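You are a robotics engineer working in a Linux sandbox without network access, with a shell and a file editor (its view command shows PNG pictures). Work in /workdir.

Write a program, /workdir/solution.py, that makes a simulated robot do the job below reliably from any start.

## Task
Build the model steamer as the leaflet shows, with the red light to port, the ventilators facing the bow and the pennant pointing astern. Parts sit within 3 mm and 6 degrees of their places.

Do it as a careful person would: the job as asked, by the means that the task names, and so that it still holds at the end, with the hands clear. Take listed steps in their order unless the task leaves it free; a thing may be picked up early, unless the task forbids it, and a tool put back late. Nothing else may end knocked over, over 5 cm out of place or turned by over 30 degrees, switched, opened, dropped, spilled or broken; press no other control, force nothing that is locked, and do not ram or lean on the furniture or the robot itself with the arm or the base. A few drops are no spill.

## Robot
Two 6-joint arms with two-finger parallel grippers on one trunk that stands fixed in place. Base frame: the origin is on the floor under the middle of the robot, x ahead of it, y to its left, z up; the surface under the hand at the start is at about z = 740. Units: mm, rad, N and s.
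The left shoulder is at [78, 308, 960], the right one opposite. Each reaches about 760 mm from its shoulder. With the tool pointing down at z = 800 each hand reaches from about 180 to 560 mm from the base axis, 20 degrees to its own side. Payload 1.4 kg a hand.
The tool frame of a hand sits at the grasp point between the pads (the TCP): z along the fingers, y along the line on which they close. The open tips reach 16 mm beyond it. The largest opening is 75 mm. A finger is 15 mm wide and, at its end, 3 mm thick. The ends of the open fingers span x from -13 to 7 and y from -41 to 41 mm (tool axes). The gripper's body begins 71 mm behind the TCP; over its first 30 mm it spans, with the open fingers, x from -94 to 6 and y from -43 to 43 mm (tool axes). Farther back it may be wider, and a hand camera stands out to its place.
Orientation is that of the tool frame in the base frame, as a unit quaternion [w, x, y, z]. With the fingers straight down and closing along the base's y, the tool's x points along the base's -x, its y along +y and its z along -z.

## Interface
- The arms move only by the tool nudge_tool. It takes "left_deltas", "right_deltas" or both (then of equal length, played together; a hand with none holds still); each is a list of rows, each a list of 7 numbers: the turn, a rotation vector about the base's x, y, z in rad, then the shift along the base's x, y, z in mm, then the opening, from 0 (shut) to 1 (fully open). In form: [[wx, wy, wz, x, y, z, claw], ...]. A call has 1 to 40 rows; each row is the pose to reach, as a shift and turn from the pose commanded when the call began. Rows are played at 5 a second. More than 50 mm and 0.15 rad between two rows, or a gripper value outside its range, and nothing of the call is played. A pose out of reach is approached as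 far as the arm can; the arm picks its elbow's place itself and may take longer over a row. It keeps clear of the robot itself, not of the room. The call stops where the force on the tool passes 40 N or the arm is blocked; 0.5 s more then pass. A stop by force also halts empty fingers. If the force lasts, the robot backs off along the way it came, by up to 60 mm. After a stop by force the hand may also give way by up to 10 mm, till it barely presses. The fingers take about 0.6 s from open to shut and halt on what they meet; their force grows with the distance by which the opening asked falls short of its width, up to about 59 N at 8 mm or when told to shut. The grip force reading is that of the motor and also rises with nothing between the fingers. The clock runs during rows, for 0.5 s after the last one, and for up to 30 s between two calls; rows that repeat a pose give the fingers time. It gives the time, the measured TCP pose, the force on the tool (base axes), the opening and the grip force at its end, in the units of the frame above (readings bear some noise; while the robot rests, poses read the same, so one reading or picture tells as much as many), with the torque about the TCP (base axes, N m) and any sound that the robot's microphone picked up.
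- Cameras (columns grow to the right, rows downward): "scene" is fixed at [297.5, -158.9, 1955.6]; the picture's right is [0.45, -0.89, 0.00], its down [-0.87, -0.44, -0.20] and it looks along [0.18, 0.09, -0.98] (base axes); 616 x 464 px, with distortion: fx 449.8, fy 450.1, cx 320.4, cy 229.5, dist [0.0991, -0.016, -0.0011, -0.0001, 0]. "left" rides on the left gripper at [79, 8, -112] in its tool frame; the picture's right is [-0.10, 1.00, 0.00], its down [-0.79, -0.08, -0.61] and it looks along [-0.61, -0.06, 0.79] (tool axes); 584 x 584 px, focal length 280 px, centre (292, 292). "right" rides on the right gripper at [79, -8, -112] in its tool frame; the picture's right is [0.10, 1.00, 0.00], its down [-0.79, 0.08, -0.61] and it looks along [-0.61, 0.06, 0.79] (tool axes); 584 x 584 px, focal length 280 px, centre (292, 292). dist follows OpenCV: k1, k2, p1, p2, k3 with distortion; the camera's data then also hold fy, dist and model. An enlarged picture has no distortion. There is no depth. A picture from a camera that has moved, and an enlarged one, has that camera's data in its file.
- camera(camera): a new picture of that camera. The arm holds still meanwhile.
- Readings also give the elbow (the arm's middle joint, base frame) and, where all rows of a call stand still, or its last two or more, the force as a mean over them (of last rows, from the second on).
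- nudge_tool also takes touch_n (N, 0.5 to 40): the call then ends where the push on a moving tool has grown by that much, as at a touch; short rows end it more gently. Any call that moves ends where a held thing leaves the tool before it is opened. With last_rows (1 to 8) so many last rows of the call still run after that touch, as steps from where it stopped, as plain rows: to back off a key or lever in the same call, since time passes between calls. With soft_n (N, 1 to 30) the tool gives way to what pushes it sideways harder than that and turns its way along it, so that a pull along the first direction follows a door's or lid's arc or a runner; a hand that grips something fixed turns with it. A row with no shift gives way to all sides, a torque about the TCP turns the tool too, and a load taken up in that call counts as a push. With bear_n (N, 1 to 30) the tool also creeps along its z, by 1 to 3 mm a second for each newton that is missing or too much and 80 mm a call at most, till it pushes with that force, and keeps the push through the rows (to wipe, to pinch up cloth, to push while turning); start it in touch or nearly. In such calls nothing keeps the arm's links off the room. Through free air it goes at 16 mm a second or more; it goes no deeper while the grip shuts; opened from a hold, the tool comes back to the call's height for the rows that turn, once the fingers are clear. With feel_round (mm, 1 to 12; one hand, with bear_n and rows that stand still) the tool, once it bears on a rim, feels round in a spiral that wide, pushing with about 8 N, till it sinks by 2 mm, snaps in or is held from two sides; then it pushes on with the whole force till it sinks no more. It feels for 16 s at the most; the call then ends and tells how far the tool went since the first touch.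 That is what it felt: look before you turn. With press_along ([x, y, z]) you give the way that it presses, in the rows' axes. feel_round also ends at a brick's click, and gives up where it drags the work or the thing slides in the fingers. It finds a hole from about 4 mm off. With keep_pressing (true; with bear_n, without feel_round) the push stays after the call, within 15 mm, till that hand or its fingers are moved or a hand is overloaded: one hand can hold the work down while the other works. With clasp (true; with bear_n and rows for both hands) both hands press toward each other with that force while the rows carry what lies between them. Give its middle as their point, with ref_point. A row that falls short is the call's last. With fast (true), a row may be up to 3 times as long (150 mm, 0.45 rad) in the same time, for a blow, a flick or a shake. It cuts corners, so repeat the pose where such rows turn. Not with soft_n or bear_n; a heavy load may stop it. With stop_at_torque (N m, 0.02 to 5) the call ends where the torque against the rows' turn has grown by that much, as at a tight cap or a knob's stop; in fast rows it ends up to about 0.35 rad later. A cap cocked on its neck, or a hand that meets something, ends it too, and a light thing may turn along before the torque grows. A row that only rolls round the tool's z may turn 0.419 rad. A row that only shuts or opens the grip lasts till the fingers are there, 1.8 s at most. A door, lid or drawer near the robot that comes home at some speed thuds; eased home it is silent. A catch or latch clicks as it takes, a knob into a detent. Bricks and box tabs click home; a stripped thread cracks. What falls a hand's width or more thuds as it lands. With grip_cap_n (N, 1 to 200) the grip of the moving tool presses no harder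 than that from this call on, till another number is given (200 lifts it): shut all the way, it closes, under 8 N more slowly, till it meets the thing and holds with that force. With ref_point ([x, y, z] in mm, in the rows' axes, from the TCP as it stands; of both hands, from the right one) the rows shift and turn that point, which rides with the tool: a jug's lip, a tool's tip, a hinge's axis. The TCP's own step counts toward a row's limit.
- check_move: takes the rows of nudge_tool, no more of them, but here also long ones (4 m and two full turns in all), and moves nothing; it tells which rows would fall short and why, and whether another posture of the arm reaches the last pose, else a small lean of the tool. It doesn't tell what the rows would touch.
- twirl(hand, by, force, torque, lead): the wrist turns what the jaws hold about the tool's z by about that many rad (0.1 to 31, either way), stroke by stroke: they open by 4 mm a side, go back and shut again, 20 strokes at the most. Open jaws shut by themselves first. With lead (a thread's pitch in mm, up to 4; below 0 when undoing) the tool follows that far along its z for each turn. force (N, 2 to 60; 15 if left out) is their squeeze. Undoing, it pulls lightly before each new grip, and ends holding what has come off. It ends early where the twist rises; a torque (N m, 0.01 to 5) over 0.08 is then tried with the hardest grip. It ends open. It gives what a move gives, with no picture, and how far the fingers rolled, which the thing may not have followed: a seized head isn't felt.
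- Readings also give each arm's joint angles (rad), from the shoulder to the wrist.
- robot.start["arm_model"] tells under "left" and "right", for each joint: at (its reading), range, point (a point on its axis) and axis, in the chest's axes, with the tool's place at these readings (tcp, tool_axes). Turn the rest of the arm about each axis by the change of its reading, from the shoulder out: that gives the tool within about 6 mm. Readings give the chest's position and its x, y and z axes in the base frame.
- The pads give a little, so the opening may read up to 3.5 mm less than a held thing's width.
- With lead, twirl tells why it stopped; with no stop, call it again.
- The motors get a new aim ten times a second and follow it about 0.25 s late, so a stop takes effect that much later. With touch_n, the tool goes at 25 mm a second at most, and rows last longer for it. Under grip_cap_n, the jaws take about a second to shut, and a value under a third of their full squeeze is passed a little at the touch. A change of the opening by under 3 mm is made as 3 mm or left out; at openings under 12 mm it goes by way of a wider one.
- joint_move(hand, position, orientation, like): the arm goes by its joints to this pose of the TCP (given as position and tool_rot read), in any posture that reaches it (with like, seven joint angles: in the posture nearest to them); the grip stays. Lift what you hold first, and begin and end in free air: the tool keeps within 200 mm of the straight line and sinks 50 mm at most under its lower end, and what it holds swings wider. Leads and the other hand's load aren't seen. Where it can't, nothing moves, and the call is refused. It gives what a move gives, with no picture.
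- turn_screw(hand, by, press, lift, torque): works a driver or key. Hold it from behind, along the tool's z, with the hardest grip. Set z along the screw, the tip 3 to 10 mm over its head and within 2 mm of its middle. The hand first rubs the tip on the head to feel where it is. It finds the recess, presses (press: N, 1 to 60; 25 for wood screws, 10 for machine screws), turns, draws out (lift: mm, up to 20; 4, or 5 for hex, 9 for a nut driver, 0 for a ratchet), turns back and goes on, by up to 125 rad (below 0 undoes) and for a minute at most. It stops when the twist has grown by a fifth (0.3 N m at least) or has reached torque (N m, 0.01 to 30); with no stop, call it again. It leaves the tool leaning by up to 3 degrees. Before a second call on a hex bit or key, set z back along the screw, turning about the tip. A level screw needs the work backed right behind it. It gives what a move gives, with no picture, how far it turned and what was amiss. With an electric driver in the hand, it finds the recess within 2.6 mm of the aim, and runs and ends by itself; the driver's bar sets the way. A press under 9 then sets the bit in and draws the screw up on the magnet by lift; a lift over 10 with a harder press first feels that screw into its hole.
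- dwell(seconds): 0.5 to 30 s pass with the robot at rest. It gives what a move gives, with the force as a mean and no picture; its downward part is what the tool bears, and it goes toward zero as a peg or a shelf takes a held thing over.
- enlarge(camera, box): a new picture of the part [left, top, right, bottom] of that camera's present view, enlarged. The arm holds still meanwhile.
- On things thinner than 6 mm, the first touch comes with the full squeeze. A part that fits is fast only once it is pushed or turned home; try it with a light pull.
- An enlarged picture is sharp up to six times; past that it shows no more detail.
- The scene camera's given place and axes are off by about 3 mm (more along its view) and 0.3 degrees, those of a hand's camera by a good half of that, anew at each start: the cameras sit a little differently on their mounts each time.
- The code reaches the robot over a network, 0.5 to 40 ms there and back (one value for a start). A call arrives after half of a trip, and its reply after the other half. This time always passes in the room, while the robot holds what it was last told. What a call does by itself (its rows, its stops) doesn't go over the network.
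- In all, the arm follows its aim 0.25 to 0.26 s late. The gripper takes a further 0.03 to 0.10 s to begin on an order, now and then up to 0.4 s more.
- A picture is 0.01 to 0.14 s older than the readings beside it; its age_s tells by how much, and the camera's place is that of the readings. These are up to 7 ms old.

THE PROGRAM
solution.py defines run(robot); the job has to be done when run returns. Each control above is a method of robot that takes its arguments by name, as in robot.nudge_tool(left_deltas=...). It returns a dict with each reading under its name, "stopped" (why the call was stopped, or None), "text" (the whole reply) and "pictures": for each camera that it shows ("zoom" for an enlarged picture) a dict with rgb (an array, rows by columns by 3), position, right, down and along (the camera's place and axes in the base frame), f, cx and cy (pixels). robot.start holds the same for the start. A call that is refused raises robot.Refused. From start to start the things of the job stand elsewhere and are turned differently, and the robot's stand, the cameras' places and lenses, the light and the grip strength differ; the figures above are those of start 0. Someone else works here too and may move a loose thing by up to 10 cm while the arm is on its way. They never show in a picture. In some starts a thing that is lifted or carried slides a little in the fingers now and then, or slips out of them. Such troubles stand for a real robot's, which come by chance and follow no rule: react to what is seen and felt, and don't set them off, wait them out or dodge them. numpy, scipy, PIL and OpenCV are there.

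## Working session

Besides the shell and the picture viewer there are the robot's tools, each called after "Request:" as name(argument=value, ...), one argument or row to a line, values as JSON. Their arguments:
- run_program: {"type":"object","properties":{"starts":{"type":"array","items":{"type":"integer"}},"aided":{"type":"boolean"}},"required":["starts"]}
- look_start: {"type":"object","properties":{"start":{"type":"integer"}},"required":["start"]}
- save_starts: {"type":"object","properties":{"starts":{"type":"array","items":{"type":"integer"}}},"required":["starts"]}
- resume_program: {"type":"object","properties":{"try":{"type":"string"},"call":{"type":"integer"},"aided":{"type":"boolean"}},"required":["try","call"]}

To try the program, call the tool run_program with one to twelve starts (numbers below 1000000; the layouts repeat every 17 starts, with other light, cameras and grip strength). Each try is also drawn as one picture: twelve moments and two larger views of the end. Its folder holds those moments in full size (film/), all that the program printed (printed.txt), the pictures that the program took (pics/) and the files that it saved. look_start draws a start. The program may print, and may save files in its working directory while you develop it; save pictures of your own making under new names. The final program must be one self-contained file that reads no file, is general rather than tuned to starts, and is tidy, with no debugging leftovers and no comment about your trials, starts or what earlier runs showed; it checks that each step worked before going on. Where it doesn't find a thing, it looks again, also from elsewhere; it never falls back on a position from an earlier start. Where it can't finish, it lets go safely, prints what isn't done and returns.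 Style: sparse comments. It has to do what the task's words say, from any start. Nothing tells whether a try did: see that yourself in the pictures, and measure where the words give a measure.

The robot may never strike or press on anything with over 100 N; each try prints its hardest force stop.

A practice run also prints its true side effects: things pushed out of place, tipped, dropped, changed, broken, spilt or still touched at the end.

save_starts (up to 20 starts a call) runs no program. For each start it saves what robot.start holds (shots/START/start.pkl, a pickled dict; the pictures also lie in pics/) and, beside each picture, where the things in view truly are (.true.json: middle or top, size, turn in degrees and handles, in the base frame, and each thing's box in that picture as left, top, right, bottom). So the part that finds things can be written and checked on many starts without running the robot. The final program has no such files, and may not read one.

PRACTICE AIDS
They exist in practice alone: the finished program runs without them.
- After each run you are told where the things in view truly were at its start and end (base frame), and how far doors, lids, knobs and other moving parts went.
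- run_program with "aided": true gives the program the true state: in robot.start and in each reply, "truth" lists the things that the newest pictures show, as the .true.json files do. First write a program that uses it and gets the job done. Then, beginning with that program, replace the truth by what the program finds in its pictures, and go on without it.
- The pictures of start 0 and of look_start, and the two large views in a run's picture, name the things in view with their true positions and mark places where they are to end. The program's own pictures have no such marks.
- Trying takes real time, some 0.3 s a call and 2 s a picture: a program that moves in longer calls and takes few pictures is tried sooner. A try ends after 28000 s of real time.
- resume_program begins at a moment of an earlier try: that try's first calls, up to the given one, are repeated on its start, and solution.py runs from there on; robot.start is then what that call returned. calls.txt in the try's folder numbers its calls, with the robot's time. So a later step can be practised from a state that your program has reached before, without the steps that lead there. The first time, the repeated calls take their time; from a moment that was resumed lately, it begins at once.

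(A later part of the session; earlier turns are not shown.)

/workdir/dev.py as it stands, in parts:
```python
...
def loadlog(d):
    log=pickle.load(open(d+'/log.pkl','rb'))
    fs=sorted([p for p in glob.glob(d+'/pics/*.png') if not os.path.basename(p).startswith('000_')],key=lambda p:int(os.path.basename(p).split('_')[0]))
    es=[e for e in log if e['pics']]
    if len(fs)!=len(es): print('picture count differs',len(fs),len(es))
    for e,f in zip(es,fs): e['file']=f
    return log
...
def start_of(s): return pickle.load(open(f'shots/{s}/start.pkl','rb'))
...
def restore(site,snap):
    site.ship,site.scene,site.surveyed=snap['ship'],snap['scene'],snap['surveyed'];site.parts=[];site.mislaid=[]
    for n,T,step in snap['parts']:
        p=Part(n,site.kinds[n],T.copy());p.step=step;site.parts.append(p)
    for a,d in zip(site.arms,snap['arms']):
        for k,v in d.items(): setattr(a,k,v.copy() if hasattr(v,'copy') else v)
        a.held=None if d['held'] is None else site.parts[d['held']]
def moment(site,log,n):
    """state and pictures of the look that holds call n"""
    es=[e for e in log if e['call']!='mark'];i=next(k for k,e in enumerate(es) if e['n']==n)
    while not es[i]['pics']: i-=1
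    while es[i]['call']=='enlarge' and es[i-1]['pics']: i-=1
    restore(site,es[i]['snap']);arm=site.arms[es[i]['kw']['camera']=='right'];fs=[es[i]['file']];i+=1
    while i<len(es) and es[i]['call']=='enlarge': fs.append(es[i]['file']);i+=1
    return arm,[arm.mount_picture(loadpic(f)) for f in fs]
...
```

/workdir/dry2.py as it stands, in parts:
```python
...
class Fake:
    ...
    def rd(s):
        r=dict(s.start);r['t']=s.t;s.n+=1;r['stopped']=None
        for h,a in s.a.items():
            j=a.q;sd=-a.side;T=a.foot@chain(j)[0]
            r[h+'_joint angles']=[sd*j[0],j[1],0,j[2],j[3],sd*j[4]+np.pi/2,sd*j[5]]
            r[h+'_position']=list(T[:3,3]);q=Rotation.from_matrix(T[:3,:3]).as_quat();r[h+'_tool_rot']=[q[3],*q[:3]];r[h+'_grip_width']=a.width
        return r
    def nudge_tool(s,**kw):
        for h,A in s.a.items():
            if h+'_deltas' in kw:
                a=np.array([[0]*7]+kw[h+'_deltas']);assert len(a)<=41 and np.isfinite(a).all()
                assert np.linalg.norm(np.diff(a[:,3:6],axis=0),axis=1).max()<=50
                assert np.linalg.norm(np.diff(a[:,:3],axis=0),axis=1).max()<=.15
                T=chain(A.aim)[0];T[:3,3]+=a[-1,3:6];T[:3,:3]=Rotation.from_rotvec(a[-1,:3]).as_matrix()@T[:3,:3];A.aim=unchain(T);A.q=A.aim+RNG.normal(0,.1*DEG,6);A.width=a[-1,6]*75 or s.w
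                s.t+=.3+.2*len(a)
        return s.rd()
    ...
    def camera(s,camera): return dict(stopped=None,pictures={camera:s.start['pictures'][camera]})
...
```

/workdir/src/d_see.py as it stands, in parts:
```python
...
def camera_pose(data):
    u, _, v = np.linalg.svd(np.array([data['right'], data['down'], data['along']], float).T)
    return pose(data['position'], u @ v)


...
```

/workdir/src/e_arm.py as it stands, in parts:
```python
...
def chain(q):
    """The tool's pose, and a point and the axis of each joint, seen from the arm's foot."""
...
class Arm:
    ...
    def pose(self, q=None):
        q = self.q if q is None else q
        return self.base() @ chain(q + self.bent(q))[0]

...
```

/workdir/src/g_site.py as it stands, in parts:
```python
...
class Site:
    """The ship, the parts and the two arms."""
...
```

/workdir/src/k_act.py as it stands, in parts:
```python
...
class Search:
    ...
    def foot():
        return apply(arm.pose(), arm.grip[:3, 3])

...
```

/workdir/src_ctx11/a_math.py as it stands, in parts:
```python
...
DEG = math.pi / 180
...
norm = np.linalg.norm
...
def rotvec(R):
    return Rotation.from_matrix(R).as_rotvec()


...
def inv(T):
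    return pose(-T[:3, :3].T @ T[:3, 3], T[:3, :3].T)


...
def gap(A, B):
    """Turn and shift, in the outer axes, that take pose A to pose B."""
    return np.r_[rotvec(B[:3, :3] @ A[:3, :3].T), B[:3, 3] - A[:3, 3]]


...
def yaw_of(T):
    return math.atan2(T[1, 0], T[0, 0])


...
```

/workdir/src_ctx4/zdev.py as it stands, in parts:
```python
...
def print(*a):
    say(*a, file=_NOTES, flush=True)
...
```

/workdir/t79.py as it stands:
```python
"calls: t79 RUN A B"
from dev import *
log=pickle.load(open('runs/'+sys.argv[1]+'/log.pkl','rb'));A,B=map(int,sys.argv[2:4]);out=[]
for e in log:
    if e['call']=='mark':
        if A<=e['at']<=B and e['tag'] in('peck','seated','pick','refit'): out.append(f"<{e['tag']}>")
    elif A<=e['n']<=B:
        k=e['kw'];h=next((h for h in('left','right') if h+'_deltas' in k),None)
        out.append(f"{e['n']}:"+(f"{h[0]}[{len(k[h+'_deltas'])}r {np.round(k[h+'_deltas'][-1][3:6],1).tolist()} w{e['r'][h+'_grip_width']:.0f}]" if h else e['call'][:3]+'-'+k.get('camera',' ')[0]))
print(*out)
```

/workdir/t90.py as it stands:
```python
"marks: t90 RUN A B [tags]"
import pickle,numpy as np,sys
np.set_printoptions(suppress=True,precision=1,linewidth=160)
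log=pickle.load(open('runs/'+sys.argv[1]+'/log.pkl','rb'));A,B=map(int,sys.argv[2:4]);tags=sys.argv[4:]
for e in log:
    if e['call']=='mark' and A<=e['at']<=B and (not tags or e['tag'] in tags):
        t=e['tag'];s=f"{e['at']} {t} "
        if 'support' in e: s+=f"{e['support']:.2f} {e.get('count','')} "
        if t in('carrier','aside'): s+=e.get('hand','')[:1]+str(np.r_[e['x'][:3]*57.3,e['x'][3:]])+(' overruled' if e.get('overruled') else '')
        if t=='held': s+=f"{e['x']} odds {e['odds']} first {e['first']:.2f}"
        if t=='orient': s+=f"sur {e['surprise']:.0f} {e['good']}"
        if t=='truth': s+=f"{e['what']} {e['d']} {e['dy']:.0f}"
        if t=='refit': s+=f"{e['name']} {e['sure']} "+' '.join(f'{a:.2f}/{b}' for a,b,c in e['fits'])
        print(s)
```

```bash
cd /workdir; python3 t90.py 023_start51 520 950 carrier orient aside | grep -v " r\[" | awk '{printf "%s %s %s %s| ", $1,substr($2,1,1),$3,$4} END{print ""}'; echo; sed -n 100,170p runs/023_start51/notes.txt | sed 's/  */ /g' | cut -c1-110
```

```text
522 o 0.98 283| 534 o 0.73 1275| 538 o 0.66 439| 549 o 0.41 1656| 551 o 0.57 3019| 551 c 0.76 124| 551 a 0.52 26| 554 o 0.43 1629| 555 c 0.74 134| 555 a 0.58 15| 564 o 0.43 1546| 565 c 0.73 151| 565 a 0.61 11| 569 o 0.44 1524| 570 c 0.71 153| 575 o 0.52 552| 585 o 0.58 1468| 585 c 0.55 187| 587 o 0.52 2527| 587 a 0.81 148| 590 o 0.58 1394| 590 c 0.65 173| 591 a 0.77 135| 595 o 0.59 1303| 595 c 0.69 155| 596 a 0.66 96| 600 o 0.64 1420| 600 c 0.69 154| 606 o 0.81 628| 617 o 0.58 2086| 619 o 0.58 2914| 619 c 0.91 101| 619 a 0.80 116| 622 o 0.55 1958| 623 c 0.90 103| 623 a 0.79 116| 628 o 0.56 1755| 629 c 0.79 123| 629 a 0.80 101| 633 o 0.54 2688| 634 c 0.88 91| 637 o 0.85 704| 650 o 0.54 2326| 651 c 0.65 119| 651 a 0.66 138| 654 o 0.52 2049| 655 c 0.62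 129| 655 a 0.68 99| 661 o 0.50 1712| 662 c 0.65 129| 662 a 0.69 19| 666 o 0.51 2150| 667 c 0.60 75| 670 o 0.81 906| 673 o 0.76 542| 684 o 0.85 676| 685 c 0.66 256| 685 a 0.62 186| 688 o 0.85 641| 689 c 0.67 255| 689 a 0.61 186| 703 o 0.85 629| 704 c 0.67 256| 704 a 0.60 186| 714 o 0.83 535| 715 c 0.66 255| 715 a 0.56 144| 723 o 0.85 635| 724 c 0.66 256| 724 a 0.58 184| 742 o 0.86 630| 743 c 0.66 256| 743 a 0.67 169| 747 o 0.83 489| 748 c 0.67 254| 748 a 0.64 180| 751 o 0.80 458| 752 c 0.65 257| 752 a 0.60 179| 766 o 0.82 468| 767 c 0.66 253| 767 a 0.55 133| 779 o 0.79 472| 780 c 0.65 257| 780 a 0.56 130| 784 o 0.80 457| 785 c 0.67 256| 785 a 0.63 178| 805 o 0.79 452| 806 c 0.66 255| 806 a 0.62 175| 820 o 0.80 460| 821 c 0.66 256| 821 a 0.57 171| 833 o 0.79 679| 834 c 0.66 256| 834 a 0.79 128| 837 o 0.73 619| 838 c 0.68 261| 838 a 0.70 130| 853 o 0.72 611| 854 c 0.66 265| 854 a 0.64 128| 868 o 0.72 623| 869 c 0.66 265| 869 a 0.69 131| 881 o 0.72 607| 882 c 0.67 264| 882 a 0.71 130| 887 o 0.76 568| 888 c 0.66 254| 888 a 0.40 169| 891 o 0.77 548| 892 c 0.67 261| 892 a 0.33 169| 907 o 0.77 548| 908 c 0.67 261| 908 a 0.39 167| 922 o 0.76 551| 923 c 0.66 261| 923 a 0.33 167| 940 o 0.76 551| 941 c 0.65 265| 941 a 0.34 169| 949 o 0.64 758| 

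 peck 1 n2 lead 6.6 land [-0.7 0.3] rot [-0. 0.2 -0.4] h 13 -> [-0.2 0.4 1.2]
 lost? 0.43 7 0.49
 in drop 1.5999999999999996 h 1.2 seen [-0.1 1.2 -0.8 -0.3 -0.4 1.6]
 lost? 0.44 2 0.45
 seated hatch cover sup 0.80 n 385 v2 [ 0.2 -0.2 -0.3 0.1 0.1 0.4]
STEP 14 n 572 pick stern cabin l w28 t30>30 ln0 e113/65 fr20/20 c1
STEP 14 n 582 hold stern cabin l w28 t30>30 ln0 e65/65 fr20/20 c0
 peck 0 n1 lead 8.3 land [0. 0.2] rot [-0.2 -0.3 0.6] h 19 -> [-0.2 0.2 0.6]
 in drop 0.0 h 0.6 seen [ 0.4 1.3 0.6 -0.1 0.4 0.5]
 seated stern cabin sup 0.82 n 403 v2 [-0. 0.3 0.7 0.2 0.1 -0.1]
STEP 15 n 602 pick foremast r w10 t54>54 ln0 e114/60 fr20/20 c2
STEP 15 n 612 hold foremast r w10 t54>54 ln1 e62/62 fr20/20 c2
 peck 0 n2 lead 22 land [ 0.8 -0.1] rot [ 0.2 -0.7 0. ] h 30 -> [ 0. -0.7 7.2]
 in drop 8 h 7.2 seen [ 1. 1.2 -0. -0.4 -0. 7. ]
 seated foremast sup 0.62 n 338 v2 [ 0.2 -0.1 -0.9 -0.1 -0.2 0.8]
STEP 16 n 634 pick mainmast r w10 t54>54 ln0 e133/64 fr20/15 c5
STEP 16 n 647 hold mainmast r w10 t54>54 ln-0 e63/63 fr20/20 c3
 peck 0 n2 lead 22 land [-0. 0.] rot [-0.2 -0.4 0.6] h 30 -> [-0.3 0. 12. ]
 lost? 0.5 3 0.52
 in drop 8 h 2.9 seen [-0.3 -0.1 -0. -0.1 -0.1 2.2]
 seated mainmast sup 0.82 n 374 v2 [-0. -0.1 2.3 -0.2 0.3 0. ]
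 from above [ 329.77 -239.92 0.01] lean 2 yaw -0 670
STEP 17 n 670 pick flagstaff r w6 t8>6 ln0 e110/108 fr20/20 c18 ->[ 230. -240. 0.]t0
STEP 17 n 680 hold flagstaff r w6 t7>7 ln-0 e108/108 fr20/20 c0 ->[ 230. -240. 0.]t0
 peck 0 n1 lead 20 land [-0.1 -0.5] rot [-0.1 -1. -0.2] h 27 -> [-6.1 -0.2 8.6]
 peck 1 n1 lead 20 land [0.5 0.3] rot [ 0.1 -1.7 -0.5] h 28 -> [-5.8 -1.6 8.4]
 peck 2 n4 lead 20 land [-0.3 0.3] rot [ 0.3 -1.3 -0.4] h 26 -> [-5.6 -1.6 9.2]
 peck 3 n3 lead 20 land [-2. -1.] rot [ 0.5 -0.1 1.3] h 28 -> [-5.8 -2.8 8.6]
 peck 4 n1 lead 20 land [1.7 0.6] rot [ 0.8 -1. 0.3] h 26 -> [-4.2 -0.5 9.5]
 in drop 0.0 h -0.2 seen [-0.3 0. -0.8 -5.1 -2.2 -0. ]
 peck 5 n3 lead 20 land [-0.4 -1.2] rot [ 0.3 -1.8 0.5] h 28 -> [-6.4 -2. 9.2]
 peck 6 n3 lead 20 land [-0.8 1.6] rot [ 1. -0.7 0.5] h 28 -> [-2.8 -0.2 19.2]
 peck 7 n3 lead 20 land [ 1.7 -0.6] rot [ 0.5 -0.9 0.2] h 27 -> [-0.7 -2.7 18.7]
 peck 8 n4 lead 20 land [1.9 2.5] rot [ 1.2 -0.6 0.1] h 28 -> [ 0.2 1.1 18.4]
STEP 17 n 744 hold flagstaff r w6 t12>12 ln1 e105/105 fr20/20 c0 ->[ 230. -240. 0.]t0
 peck 0 n2 lead 20 land [-0. -0.2] rot [ 1. -1.4 -0. ] h 27 -> [-5.3 -1.6 9.5]
 peck 1 n6 lead 20 land [-0.7 0.6] rot [ 1.5 -1. 0.8] h 26 -> [-4.4 -0.9 9.1]
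 in drop 0.0 h -0.3 seen [-0.1 -0.3 0.8 -3.4 -2. -0.3]
 peck 2 n7 lead 20 land [1.7 1. ] rot [ 0.6 -2.3 -0.2] h 26 -> [-2.9 -2. 11.9]
 in drop 0.0 h -1.1 seen [ 0.7 -0.1 -0.1 -4.5 -1.2 -0.7]
 peck 3 n3 lead 20 land [ 0.1 -0.7] rot [ 0.4 -1.2 -0.5] h 26 -> [-5.6 -3.6 9.5]
 peck 4 n3 lead 20 land [-1.7 -1.3] rot [ 0.6 -0.9 0.5] h 28 -> [-5.2 -2.2 8.5]
 peck 5 n6 lead 20 land [1.3 1.8] rot [ 0.9 -1.8 -0.4] h 27 -> [-0.4 0.9 18.8]
 peck 6 n1 lead 20 land [ 0.2 -1.5] rot [ 0.2 -0.6 -0.4] h 27 -> [-4.3 -4. 10. ]
 peck 7 n3 lead 20 land [-0. 1.2] rot [ 0.8 -0.9 -1.3] h 27 -> [-1.9 -0.2 19.1]
 peck 8 n2 lead 20 land [ 1.9 -0.2] rot [ 0.7 -0.5 0.5] h 27 -> [-0.8 -2.3 19.1]
 peck 9 n5 lead 20 land [-2.6 0.2] rot [ 1. -1.9 0.5] h 27 -> [-5.7 -3.2 19.2]
TROUBLE 827 the flagstaff does not go home
STEP 17 n 829 hold flagstaff r w6 t17>17 ln1 e100/100 fr0/20 c0 ->[ 330. -240. 0.]t0
 peck 0 n2 lead 20 land [-0.4 0.4] rot [-0.7 0.3 0.3] h 27 -> [ 0.7 2.4 22.4]
 peck 1 n2 lead 20 land [-0.1 -0.5] rot [-0.2 0.7 -0.6] h 27 -> [ 1.2 0.2 22.3]
 peck 2 n3 lead 20 land [ 0.6 -1.1] rot [ 0.1 0.8 -0.4] h 27 -> [ 1.9 -0.7 22.3]
 peck 3 n1 lead 20 land [-0.2 0.9] rot [-0.5 -0.6 -0.3] h 28 -> [ 2.1 1.1 23.2]
 peck 4 n5 lead 20 land [ 1.2 -0.1] rot [ 0.2 -0.8 -0.2] h 28 -> [ 3.5 0.2 23.3]
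 peck 5 n2 lead 20 land [-1.3 1.9] rot [ 1.1 -0.3 -0.1] h 28 -> [ 1. 1.4 23.3]
 peck 6 n8 lead 20 land [-1.7 -1.9] rot [-3.6 -2.2 -0.9] h 25 -> [-0.1 -0.8 22.6]
STEP 17 n 883 hold flagstaff r w6 t23>25 ln-0 e89/101 fr0/20 c0 ->[ 330. -240. 0.]t0
 peck 0 n2 lead 20 land [-0.3 -0.5] rot [ 0. -0.7 0.2] h 27 -> [ 0. -2.9 22.1]
 peck 1 n3 lead 20 land [-0.2 0.3] rot [ 0.1 -0.2 0.8] h 27 -> [ 0.6 -0.6 21.8]
 peck 2 n2 lead 20 land [0.6 1. ] rot [-0.1 0.1 0.7] h 27 -> [ 1.3 -0.5 21.9]
 peck 3 n3 lead 20 land [ 0.3 -0.9] rot [-0.5 -1. 0.3] h 26 -> [ 1.3 -2.3 22.1]
 peck 4 n1 lead 20 land [-1.3 -1.2] rot [-0.7 -0.2 0.2] h 28 -> [-0.2 -3.3 22.2]
 peck 5 n2 lead 20 land [1.4 1.3] rot [-0.3 -0. -0.4] h 27 -> [ 2.3 0.2 22.2]
 peck 6 n2 lead 20 land [-0.5 1.5] rot [ 0. -0.8 0.3] h 28 -> [ 0.9 0.2 21.8]
 peck 7 n4 lead 20 land [ 1.7 -1.5] rot [-0.8 -0.8 -0.1] h 27 -> [ 1.8 -4.7 22.2]
 peck 8 n3 lead 20 land [-1.6 -2.5] rot [-1. 0.4 0.5] h 29 -> [-1.3 -3.8 22.3]
 peck 9 n2 lead 20 land [-1.3 0.3] rot [-0.6 -1. -0.5] h 28 -> [-0.4 -1.5 22.2]
TROUBLE 944 the flagstaff does not go home
STEP 17 n 946 hold flagstaff r w6 t26>0 ln-0 e98/91 fr0/20 c25 ->[ 148. -141. 1.]t25
 from above [ 92.21 -185.26 3.13] lean 90 yaw 131 956
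STEP 17 n 956 pick flagstaff r w6 t4>90 ln0 e89/66 fr1/8 c22
```

```bash
cd /workdir; python3 t90.py 023_start61 556 600 carrier aside held truth; python3 t79.py 023_start61 735 825 | tr ' ' '\n' | grep -- "cam\|enl\|<" | tr '\n' ' '; grep -n -A14 "STEP 17" runs/023_start61/notes.txt | head -24 | sed 's/  */ /g' | cut -c1-110
```

```text
559 held 0.66 355 [ 0.5 -0.5 -0.5  0.2 -0.2 -0.2] odds 0 first 0.66
562 carrier 0.86 225 r[-0.   0.  -0.   0.2  0.1 -0. ]
564 carrier 0.83 105 l[-0.  -0.   0.1  0.3  0.  -0.1]
564 aside 0.66 120 [-0.1  0.6  0.  -0.2  0.1 -0.3]
564 held 0.76 399 [ 0.1  0.  -0.  -0.1 -0.   0.2] odds 0 first 0.76
567 carrier 0.85 150 r[-0.   0.  -0.   0.1  0.1  0. ]
568 carrier 0.87 107 l[-0.  -0.   0.1  0.2  0.  -0.2]
568 aside 0.60 92 [ 0.1 -0.4 -0.   0.4  0.   0.2]
568 held 0.72 403 [ 0.  -0.2 -0.  -0.1 -0.   0.1] odds 0 first 0.72
569 truth hover [-0.7 -0.4  0.7] 0
573 truth hover [-1.1  1.6  1. ] 0
578 truth hover [-1.3  1.3  0.8] 0
582 carrier 0.87 172 r[-0.   0.  -0.   0.1  0.   0. ]
583 carrier 0.85 106 l[ 0.  -0.   0.1 -0.4  0.1 -0.5]
583 aside 0.62 96 [ 0.2 -0.6 -0.   0.6  0.1  0.2]
583 held 0.69 401 [-0.2 -0.2  0.1 -0.2  0.1  0.1] odds 0 first 0.69
584 truth hover [0.1 0.7 1.1] 0
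587 truth hover [ 0.1 -2.1  0.5] 0
592 truth hover [ 0.4 -3.3  0.5] 0
596 carrier 0.83 192 r[-0.   0.  -0.   0.2  0.  -0.1]
597 carrier 0.86 108 l[ 0.1 -0.   0.1 -0.7  0.2 -0.7]
597 aside 0.60 123 [-0.6  2.1 -0.  -4.5 -1.2  0.4] overruled
597 held 0.71 417 [-1.1  8.   0.1 -0.   0.5 -1.5] odds 3 first 0.48
<peck> 739:cam-l 740:enl-l 741:enl-r 745:cam-l 746:enl-l <refit> 747:enl-l 748:enl-r <seated> 751:cam-l 752:enl-l <refit> <pick> 758:cam-l 759:enl-l 762:cam-l 763:enl-l 764:enl-r 766:cam-l 767:enl-l 768:enl-r <peck> 773:cam-l 774:enl-l 775:enl-r 778:cam-l 779:enl-l 780:enl-r <seated> 782:cam-l 783:enl-l 784:enl-r <seated> 785:enl-l 786:enl-r <seated> 787:enl-l 788:enl-r <seated> 789:enl-l 790:enl-r <seated> 791:enl-l 792:enl-r <seated> 793:enl-l 794:enl-r <seated> 797:cam-r 798:enl-r 799:cam-l 800:enl-l <seated> 801:enl-r 802:enl-l <seated> 803:enl-r 804:enl-l <seated> 805:enl-r 806:enl-l <seated> 807:enl-r 808:enl-l <seated> 809:enl-r 810:enl-l <seated> 811:enl-r 812:enl-l <seated> 813:enl-r 814:enl-l <seated> 815:enl-r 816:enl-l <seated> 819:cam-l 820:enl-l <refit> 821:enl-l 822:cam-r 823:enl-r <seated> 123:STEP 17 n 676 pick flagstaff r w6 t34>36 ln0 e144/142 fr20/20 c17 ->[ 330. -240. 0.]t0
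124:STEP 17 n 686 hold flagstaff r w6 t36>36 ln-0 e143/143 fr20/20 c0 ->[ 330. -240. 0.]t0
125- peck 0 n2 lead 20 land [ 0.1 -0.5] rot [ 0.2 -0.5 -0.1] h 27 -> [-0.3 0.2 13.2]
126- in drop 0.0 h -0.3 seen [ 0.4 0.2 0.1 -0.2 0.4 -0.5]
127- from above [ 329.85 -240.07 0.06] lean 2 yaw 118 710
128:STEP 17 n 711 pick flagstaff l w6 t60>60 ln0 e70/118 fr12/4 c12
129:STEP 17 n 720 hold flagstaff l w6 t61>61 ln-3 e119/119 fr8/8 c6
130- slid [23.39 -1.71 13.15 -1.11 -0.35 1.73]
131:STEP 17 n 725 hold flagstaff l w6 t57>56 ln-3 e113/105 fr0/2 c13
132- peck 0 n1 lead 22 land [-0.1 -0.1] rot [ 0.7 -0.9 -0.2] h 31 -> [ 0. 0.3 13.9]
133- in drop 8 h 11.0 seen [ 1.1 -0.6 -0.7 0.8 0. 11.1]
134- from above [-207.81 0.06 62.43] lean 2 yaw -178 746
135- seated flagstaff sup 0.42 n 307 v2 [-1.2 0.5 1.8 0.1 -0.3 -1.1]
136-STEP 18 n 748 pick lamp l w18 t15>72 ln0 e118/77 fr11/20 c5
137-STEP 18 n 759 hold lamp l w17 t72>72 ln0 e76/76 fr15/15 c5
138- peck 0 n1 lead 45 land [ 0. -0.1] rot [ 0.7 0.1 -0. ] h 53 -> [-1.5 1.4 32.9]
139- in drop 0.0 h -0.5 seen [-0.2 -1.2 0.3 0.1 -0.4 0.1]
140- seated lamp sup 0.76 n 242 v2 [ 0.2 0. 0.1 0.2 -0.3 0.1]
141- seated lifeboat sup 0.80 n 227 v2 [ 0.3 0.2 0.3 0.3 0.2 -0. ]
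142- seated lifeboat sup 0.70 n 505 v2 [ 0.1 0.4 0.4 -0.1 0. 0.2]
143- seated hatch cover sup 0.80 n 416 v2 [ 0.1 1. -0.1 0.1 0. 0.3]
144- seated stern cabin sup 0.76 n 466 v2 [-0. 0. 0.8 -0. -0. -0.2]
145- seated mainmast sup 0.72 n 364 v2 [-0.1 0. -0.6 0.3 0.3 -0.4]
--
```

```bash
cd /workdir; export OMP_NUM_THREADS=1 OPENBLAS_NUM_THREADS=1; sed -n 169,183p runs/023_start51/notes.txt | sed 's/  */ /g' | cut -c1-120; python3 t79.py 023_start51 950 1012 | tr ' ' '\n' | grep -- "cam\|enl\|<" | tr '\n' ' '
```

```text
 from above [ 92.21 -185.26 3.13] lean 90 yaw 131 956
STEP 17 n 956 pick flagstaff r w6 t4>90 ln0 e89/66 fr1/8 c22
 changed [136.39 116.84 -11.92 -12.94 12.94 -27.76]
STEP 17 n 959 pick flagstaff r w6 t0>90 ln1 e108/61 fr2/3 c82 ->[-208. 0. 63.]t0
STEP 17 n 971 hold flagstaff r w5 t89>89 ln-3 e56/56 fr8/8 c13 ->[-208. 0. 63.]t0
 lost? 0.49 4 0.59
 peck 0 n2 lead 22 land [-0.1 -0.2] rot [ 0.4 -0.3 0.6] h 30 -> [ 0.7 -0. 21.2]
 peck 1 n2 lead 22 land [-0. -0.5] rot [ 1.3 -0.9 0.3] h 28 -> [ 0.8 0.4 22.1]
 peck 2 n1 lead 22 land [0.5 0.4] rot [ 1.4 -1.2 0.4] h 29 -> [ 0.9 0.6 21.5]
 peck 3 n2 lead 22 land [-1.5 0.5] rot [1.3 0.4 0.5] h 29 -> [-2.6 0.4 13.9]
 in drop 0.0 h 4.1 seen [ 1. -0.7 -0.6 -2.8 -0. 2.9]
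 from above [-208.37 0.25 62.56] lean 2 yaw 2 1009
 seated flagstaff sup 0.41 n 304 v2 [ 1.7 -0.8 -27.7 0. 0.4 0.2]
 NOT home
STEP 17 n 1012 pick flagstaff l w6 t60>60 ln0 e116/113 fr4/4 c17
955:cam-r 956:enl-r <refit> 958:cam-r 959:enl-r <refit> 962:cam-r 963:enl-r <refit> <pick> 970:cam-r 971:enl-r 974:cam-r 975:enl-r 976:enl-l 978:cam-r 979:enl-r 980:enl-l <peck> <peck> <peck> 992:cam-r 993:enl-r 994:enl-l <peck> 1001:cam-r 1002:enl-r 1003:enl-l 1008:cam-l 1009:enl-l <refit> 1010:enl-l 1011:cam-r 1012:enl-r <seated> 
```

```bash
cd /workdir; export OMP_NUM_THREADS=1 OPENBLAS_NUM_THREADS=1; cat > t92.py <<'E'
"lifts after picks: asked and got"
import pickle,numpy as np,sys,glob
np.set_printoptions(suppress=True,precision=0,linewidth=160)
out={}
for d in sys.argv[1:]:
    log=pickle.load(open(d+'/log.pkl','rb'));es={e['n']:e for e in log if e['call']!='mark'}
    for e in log:
        if e['call']=='mark' and e['tag']=='pick' and e['at']+1 in es:
            a,b=es[e['at']],es[e['at']+1];h='left' if 'left_deltas' in a['kw'] else 'right'
            if h+'_deltas' not in b['kw'] or b['kw'][h+'_deltas'][-1][5]<35: continue
            got=np.subtract(b['r'][h+'_position'],a['r'][h+'_position'])
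            out.setdefault(e['name'],[]).append(f"{got[2]:.0f}/{np.hypot(*got[:2]):.0f}"+(f"[{d[-7:]}:{e['at']} off{e['off'][:3]}]" if got[2]<36 or np.hypot(*got[:2])>7 else ''))
for k,v in out.items(): print(k,*v)
E
python3 t92.py runs/01[89]_* runs/023_*
python3 - <<'E'
import os;os.chdir('/workdir')
from dev import *
log=loadlog('runs/023_start67');site=Site(NS(start=pickle.load(open('shots/16/start.pkl','rb'))));D=[]
es=[e for e in log if e['call']!='mark']
for i,e in enumerate(es):
    if e['call']=='camera' and e['kw']['camera']!='scene' and es[i-1]['call']=='nudge_tool' and e['kw']['camera']+'_deltas' in es[i-1]['kw']:
        a=site.arms[e['kw']['camera']=='right'];s=e['snap']['arms'][e['kw']['camera']=='right']
        told=camera_pose(json.load(open(e['file'].replace('.png','.json'))))@inv(s['mount'])
        D.append(gap(a.foot@chain(s['q'])[0],told)/(DEG,DEG,DEG,1,1,1))
D=np.array(D);print(len(D),D.mean(0),D.std(0),np.abs(D).max(0))
E
```

```text
foremast 45/1 43/1 45/1 44/1 44/2 46/2 44/3 46/1 43/1 43/3 44/0 45/1 45/1 46/1 44/2
mainmast 43/2 45/1 38/2 44/1 48/1 38/2 45/1 37/2 38/3 45/2 41/0 39/2 40/2 40/1 44/3
flagstaff 41/2 46/4 47/2 45/2 38/1 43/1 37/1 45/0 46/0 42/0 45/0 45/2 38/1 40/2 38/2 45/0 44/1 9/6[start42:794 off[ 0. -0. -0.]] 43/2 39/3 46/3 47/1 4/21[start51:1102 off[ 0.  0. -0.]] 44/1 45/2 45/2 47/1 45/1 44/0 45/2 45/1 45/3 48/1 47/1 46/0 47/1 47/2 48/2 46/2 45/2 38/1 44/1 43/1 47/2 37/2
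ventilator 31/1[start46:1185 off[ 1.  0. -0.]] 30/0[start46:1255 off[-0.  0.  0.]] 31/0[start46:1319 off[ 0.  0. -0.]] 29/1[start46:1385 off[ 0. -0. -0.]] 31/1[start46:1416 off[-0.  0.  0.]] 32/1[start46:1446 off[-0. -0.  0.]] 25/1[start63:329 off[-0.  0. -0.]]
241 [ 0.04  0.01  0.01  0.28 -0.53 -0.14] [0.03 0.03 0.03 0.44 0.47 0.33] [0.11 0.12 0.1  1.51 1.69 0.86]
```

```bash
cd /workdir; export OMP_NUM_THREADS=1 OPENBLAS_NUM_THREADS=1; cat > t93.py <<'E'
from dev import *
for run in sys.argv[1:]:
  log=loadlog('runs/'+run);es=[e for e in log if e['call']!='mark']
  for h in('left','right'):
    D=[];E=[];dt=[]
    for i,e in enumerate(es):
        if e['call']=='camera' and e['kw']['camera']==h and es[i-1]['call']=='nudge_tool' and h+'_deltas' in es[i-1]['kw']:
            r=es[i-1]['r'];w,*xyz=r[h+'_tool_rot'];T=pose(r[h+'_position'],Rotation.from_quat([*xyz,w]).as_matrix())
            s=e['snap']['arms'][h=='right'];C=camera_pose(json.load(open(e['file'].replace('.png','.json'))))
            D.append(gap(s['mount'],inv(T)@C)/(DEG,DEG,DEG,1,1,1))
            E.append(gap(pose((60,300*(1 if h=='left' else -1),960))@chain(s['q'])[0],T)/(DEG,DEG,DEG,1,1,1))
    D=np.array(D);E=np.array(E);print(run,h,len(D),'mount',D.mean(0),D.std(0),'chain',E.mean(0)[3:],E.std(0)[3:],s['mount'][:3,3])
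E
python3 t93.py 023_start67 023_start61 023_start51
```

```text
023_start67 left 40 mount [-0.02  0.07 -0.02 -0.23  0.07  0.14] [0.05 0.05 0.04 0.38 0.28 0.28] chain [-0.    0.01  0.  ] [0.02 0.02 0.02] [  78.82    7.54 -112.69]
023_start67 right 201 mount [-0.01 -0.01  0.01  0.45 -0.    0.01] [0.06 0.05 0.04 0.55 0.68 0.41] chain [-0. -0.  0.] [0.03 0.03 0.02] [  78.36   -8.15 -111.93]
023_start61 left 67 mount [ 0.05  0.03 -0.02  0.22 -0.12  0.5 ] [0.06 0.05 0.04 0.39 0.31 0.21] chain [-0.01  0.    0.01] [0.04 0.03 0.02] [  78.55    7.74 -112.9 ]
023_start61 right 85 mount [ 0.04 -0.   -0.04  0.55 -0.24  0.28] [0.06 0.05 0.04 0.31 0.51 0.23] chain [-0.01 -0.    0.01] [0.04 0.03 0.02] [  78.2    -7.41 -112.03]
023_start51 left 118 mount [ 0.04  0.05 -0.07 -0.2   0.2   0.48] [0.06 0.05 0.04 0.27 0.32 0.28] chain [-0.01  0.01  0.  ] [0.03 0.02 0.02] [  78.79    7.31 -112.87]
023_start51 right 113 mount [-0.02 -0.02  0.    0.4   0.19  0.31] [0.06 0.05 0.05 0.45 0.65 0.32] chain [-0. -0.  0.] [0.03 0.02 0.02] [  78.26   -8.31 -112.24]
```

```bash
cd /workdir; export OMP_NUM_THREADS=1 OPENBLAS_NUM_THREADS=1; cat > t93.py <<'E'
from dev import *
for run in sys.argv[1:]:
  log=loadlog('runs/'+run);es=[e for e in log if e['call']!='mark']
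  for h in('left','right'):
    D=[];moved=0;r=None;P=[]
    for i,e in enumerate(es):
        if e['call']=='nudge_tool':
            r=e['r']
            if h+'_deltas' in e['kw']: moved=r['t']
        elif e['pics'] and e['kw'].get('camera')==h and r and r['t']-moved>40 and h+'_position' in r:
            w,*xyz=r[h+'_tool_rot'];T=pose(r[h+'_position'],Rotation.from_quat([*xyz,w]).as_matrix())
            C=camera_pose(json.load(open(e['file'].replace('.png','.json'))));M=inv(T)@C
            D.append(np.r_[rotvec(M[:3,:3])/DEG,M[:3,3]])
        if e['call']=='enlarge' and e['kw']['camera']==h and es[i-1]['call']=='camera' and es[i-1]['kw']['camera']==h:
            P.append(gap(*[camera_pose(json.load(open(x['file'].replace('.png','.json')))) for x in(es[i-1],e)])[3:])
    D=np.array(D);print(run,h,len(D),D.mean(0),D.std(0),'wide-zoom',np.std(P,0))
E
python3 t93.py 023_start67 023_start61 023_start51 023_start60; cat runs/023_start60/pics/$(ls runs/023_start60/pics | grep json | sed -n 40p)
```

```text
023_start67 left 125 [ -28.42  -31.33   91.82   78.52    7.39 -112.15] [0.03 0.06 0.03 0.09 0.15 0.13] wide-zoom [0.08 0.12 0.07]
023_start67 right 3 [ -30.56  -27.69   81.12   79.33   -8.83 -112.19] [0.06 0.04 0.04 0.21 0.17 0.21] wide-zoom [0.06 0.14 0.06]
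023_start61 left 33 [ -28.39  -31.42   91.8    78.61    7.82 -112.24] [0.05 0.05 0.05 0.28 0.15 0.11] wide-zoom [0.08 0.14 0.06]
023_start61 right 25 [ -30.56  -27.81   81.11   79.01   -8.28 -111.54] [0.04 0.04 0.03 0.09 0.16 0.11] wide-zoom [0.07 0.11 0.06]
023_start51 left 53 [ -28.38  -31.34   91.75   78.44    7.54 -112.22] [0.06 0.05 0.03 0.18 0.18 0.16] wide-zoom [0.08 0.13 0.08]
023_start51 right 69 [ -30.58  -27.74   81.14   79.24   -8.94 -112.02] [0.06 0.04 0.02 0.09 0.24 0.14] wide-zoom [0.05 0.13 0.06]
023_start60 left 28 [ -28.49  -31.38   91.81   78.61    7.49 -112.31] [0.06 0.06 0.02 0.14 0.13 0.14] wide-zoom [0.04 0.06 0.06]
023_start60 right 34 [ -30.62  -27.76   81.02   79.19   -8.41 -111.92] [0.05 0.03 0.02 0.14 0.26 0.22] wide-zoom [0.05 0.07 0.04]
{"position": [340.4, -517.2, 1022.8], "right": [-0.7189, 0.6933, -0.05], "down": [-0.2101, -0.1481, 0.9664], "along": [0.6626, 0.7052, 0.2521], "f": 280.2, "cx": 292.0, "cy": 292.0, "age_s": 0.021}
```

```bash
cd /workdir; export OMP_NUM_THREADS=1 OPENBLAS_NUM_THREADS=1; cat > t93.py <<'E'
from dev import *
A=[];B=[];DT=[]
for run in sys.argv[1:]:
  log=loadlog('runs/'+run);es=[e for e in log if e['call']!='mark'];site=Site(NS(start=pickle.load(open('shots/16/start.pkl','rb'))));last=None
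  for i,e in enumerate(es[:-2]):
    h=e['kw'].get('camera')
    if e['call']=='camera' and h!='scene' and es[i-1]['call']=='nudge_tool' and h+'_deltas' in es[i-1]['kw'] and es[i+2]['pics'] and es[i+2]['kw']['camera']!=h:
        restore(site,es[i+2]['snap']);a=site.arms[h=='right'];seen=a.camera()@inv(a.mount)
        ta=a.foot@chain(a.q)[0];tb=camera_pose(json.load(open(e['file'].replace('.png','.json'))))@inv(a.mount)
        now=(h,seen,ta,tb,e['n'])
        if last and last[0]==h and norm((last[1]-seen)[:3,3])<30 and e['n']-last[4]<12 and a.held:
            d=lambda k:(inv(last[k])@now[k])[:3,3]
            A.append(d(1)-d(2));B.append(d(1)-d(3))
        last=now
A=np.array(A);B=np.array(B);print(len(A),'readings',A.mean(0),A.std(0),np.median(np.abs(A),0),'pictures',B.mean(0),B.std(0),np.median(np.abs(B),0))
E
python3 t93.py 023_start67 023_start61 023_start63 023_start60 023_start56
```

```text
263 readings [ 0.08 -0.12 -0.03] [0.74 0.93 0.76] [0.37 0.58 0.36] pictures [ 0.07 -0.11 -0.03] [0.73 0.97 0.79] [0.41 0.6  0.4 ]
```

```bash
cd /workdir; export OMP_NUM_THREADS=1 OPENBLAS_NUM_THREADS=1; cat > t94.py <<'E'
"believed yaw and lean of the flagstaff at each picture: t94 RUN A B"
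from dev import *
log=pickle.load(open('runs/'+sys.argv[1]+'/log.pkl','rb'));A,B=map(int,sys.argv[2:4]);site=Site(NS(start=start_of(0)));last=None
for e in log:
    if e['call']=='mark':
        if A<=e['at']<=B and e['tag']=='pick': print('PICK',e['off'].round(1),e['width'])
        if A<=e['at']<=B and e['tag']=='aside': print('  aside',round(e['support'],2),e['count'],(e['x'][:3]/DEG).round(1))
    elif A<=e['n']<=B and e['snap']:
        restore(site,e['snap']);a=next((a for a in site.arms if a.held),None);p=next(p for p in site.parts if p.name=='flagstaff')
        T=inv(site.ship)@(a.pose()@a.grip if a else p.T);H=inv(site.ship)@site.arms[0].pose()
        s=f"{'held' if a else 'free'} yaw {yaw_of(T)/DEG%360:.0f} h {T[2,3]:.0f} hand-y {math.atan2(H[1,1],H[0,1])/DEG:.0f}"
        if s!=last: print(e['n'],s)
        last=s
E
python3 t94.py 023_start60 670 812 | tr '\n' ';' | sed 's/PICK/\nPICK/g; s/  */ /g'; echo; python3 t94.py 023_start63 744 850 | tr '\n' ';' | sed 's/PICK/\nPICK/g; s/  */ /g'
```

```text
671 free yaw 120 h 0 hand-y 136;675 free yaw 118 h 0 hand-y 118;
PICK [-0. 0. -0.2 -0.4 -1.2 -0.2] 4.6;681 held yaw 118 h 48 hand-y 118;684 held yaw 180 h 106 hand-y 179;686 held yaw 180 h 107 hand-y 179; aside 0.92 79 [-0. -0.2 0.5];689 held yaw 180 h 91 hand-y 179;691 held yaw 180 h 92 hand-y 179; aside 0.84 48 [-0. -0.2 0.1];696 held yaw 180 h 72 hand-y 179;698 held yaw 180 h 73 hand-y 179; aside 0.78 46 [-0.1 0.4 0.1];702 free yaw 180 h 63 hand-y 173;704 free yaw 171 h 63 hand-y 174;707 free yaw 172 h 63 hand-y 172;709 free yaw 172 h 62 hand-y 172;
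PICK [ 0. -0. 0.1 0.3 0.6 -0. ] 4.6;715 held yaw 171 h 109 hand-y 171;718 held yaw 180 h 103 hand-y -180;720 held yaw 180 h 104 hand-y -180; aside 0.93 100 [-0.1 -1.1 -1. ];722 held yaw 180 h 94 hand-y -178; aside 0.89 70 [-0. 0. -0.8];731 held yaw 180 h 70 hand-y -177; aside 0.83 52 [-1.4 7.3 8.5];737 free yaw 180 h 63 hand-y 173;739 free yaw 174 h 63 hand-y 174;
PICK [ 0.2 -0.1 -0. -0.5 -1.8 -0. ] 4.6;750 held yaw 174 h 109 hand-y 174;753 held yaw 180 h 105 hand-y -180; aside 0.96 95 [-0.1 -1.4 -0.3];757 held yaw 180 h 93 hand-y -179; aside 0.93 72 [-0. -0.5 0. ];766 held yaw 180 h 70 hand-y -178;768 held yaw 180 h 71 hand-y -178; aside 0.84 45 [-0. 1.9 -1.8];772 free yaw 180 h 63 hand-y 173;774 free yaw 175 h 63 hand-y 174;777 free yaw 175 h 63 hand-y 160;
PICK [ 0.6 -0. 0.1 0.3 -1.8 -0.6] 4.6;785 held yaw 174 h 110 hand-y 159;788 held yaw 180 h 107 hand-y 165; aside 0.89 142 [-0.3 -0.4 0.3];792 held yaw 180 h 94 hand-y 164; aside 0.87 117 [ 0.2 0.3 -0.4];802 held yaw 180 h 62 hand-y 164;804 held yaw 180 h 63 hand-y 164; aside 0.91 80 [-0.4 -1.2 0.3];808 free yaw 180 h 63 hand-y 174;810 free yaw 179 h 63 hand-y 174;
744 free yaw 150 h 0 hand-y 137;748 free yaw 145 h 1 hand-y 176;
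PICK [-0.1 -0.4 -0.2 0.9 0.4 0.3] 4.7;756 held yaw 145 h 39 hand-y 176;759 held yaw 180 h 108 hand-y -150; aside 0.76 99 [-0. 0.3 0.3];764 held yaw 180 h 94 hand-y -150; aside 0.85 69 [-0. -0. 0.4];770 held yaw 179 h 73 hand-y -151;772 held yaw 179 h 73 hand-y -150; aside 0.86 30 [-0.2 0.5 0.1];776 free yaw 180 h 63 hand-y 154;779 free yaw 167 h 62 hand-y 167;781 free yaw 170 h 63 hand-y 167;784 free yaw 170 h 63 hand-y 170;
PICK [ 0.4 0.1 0.1 -0.4 -0.7 0.8] 5.0;793 held yaw 170 h 106 hand-y 170;796 held yaw 180 h 103 hand-y -180; aside 0.88 74 [ 0.2 -0.9 3.3];800 held yaw 180 h 95 hand-y 177;802 held yaw 180 h 95 hand-y 178; aside 0.89 58 [-0. -0.5 0.2];806 held yaw 180 h 71 hand-y 178; aside 0.86 41 [ 0.1 1.4 -0. ];812 free yaw 180 h 63 hand-y 154;814 free yaw 168 h 63 hand-y 154;817 free yaw 168 h 63 hand-y 168;
PICK [-0.1 -0.2 0.2 0.7 -0.8 -0. ] 4.7;825 held yaw 168 h 105 hand-y 168;828 held yaw 180 h 104 hand-y 179; aside 0.77 122 [0.1 0.7 1. ];832 held yaw 180 h 93 hand-y 179; aside 0.85 92 [ 0.1 -0. 1.4];842 held yaw 180 h 68 hand-y 175;844 held yaw 179 h 68 hand-y 175; aside 0.83 73 [0.2 1.1 0.4];848 free yaw 180 h 63 hand-y 154;850 free yaw 183 h 62 hand-y 154;
```

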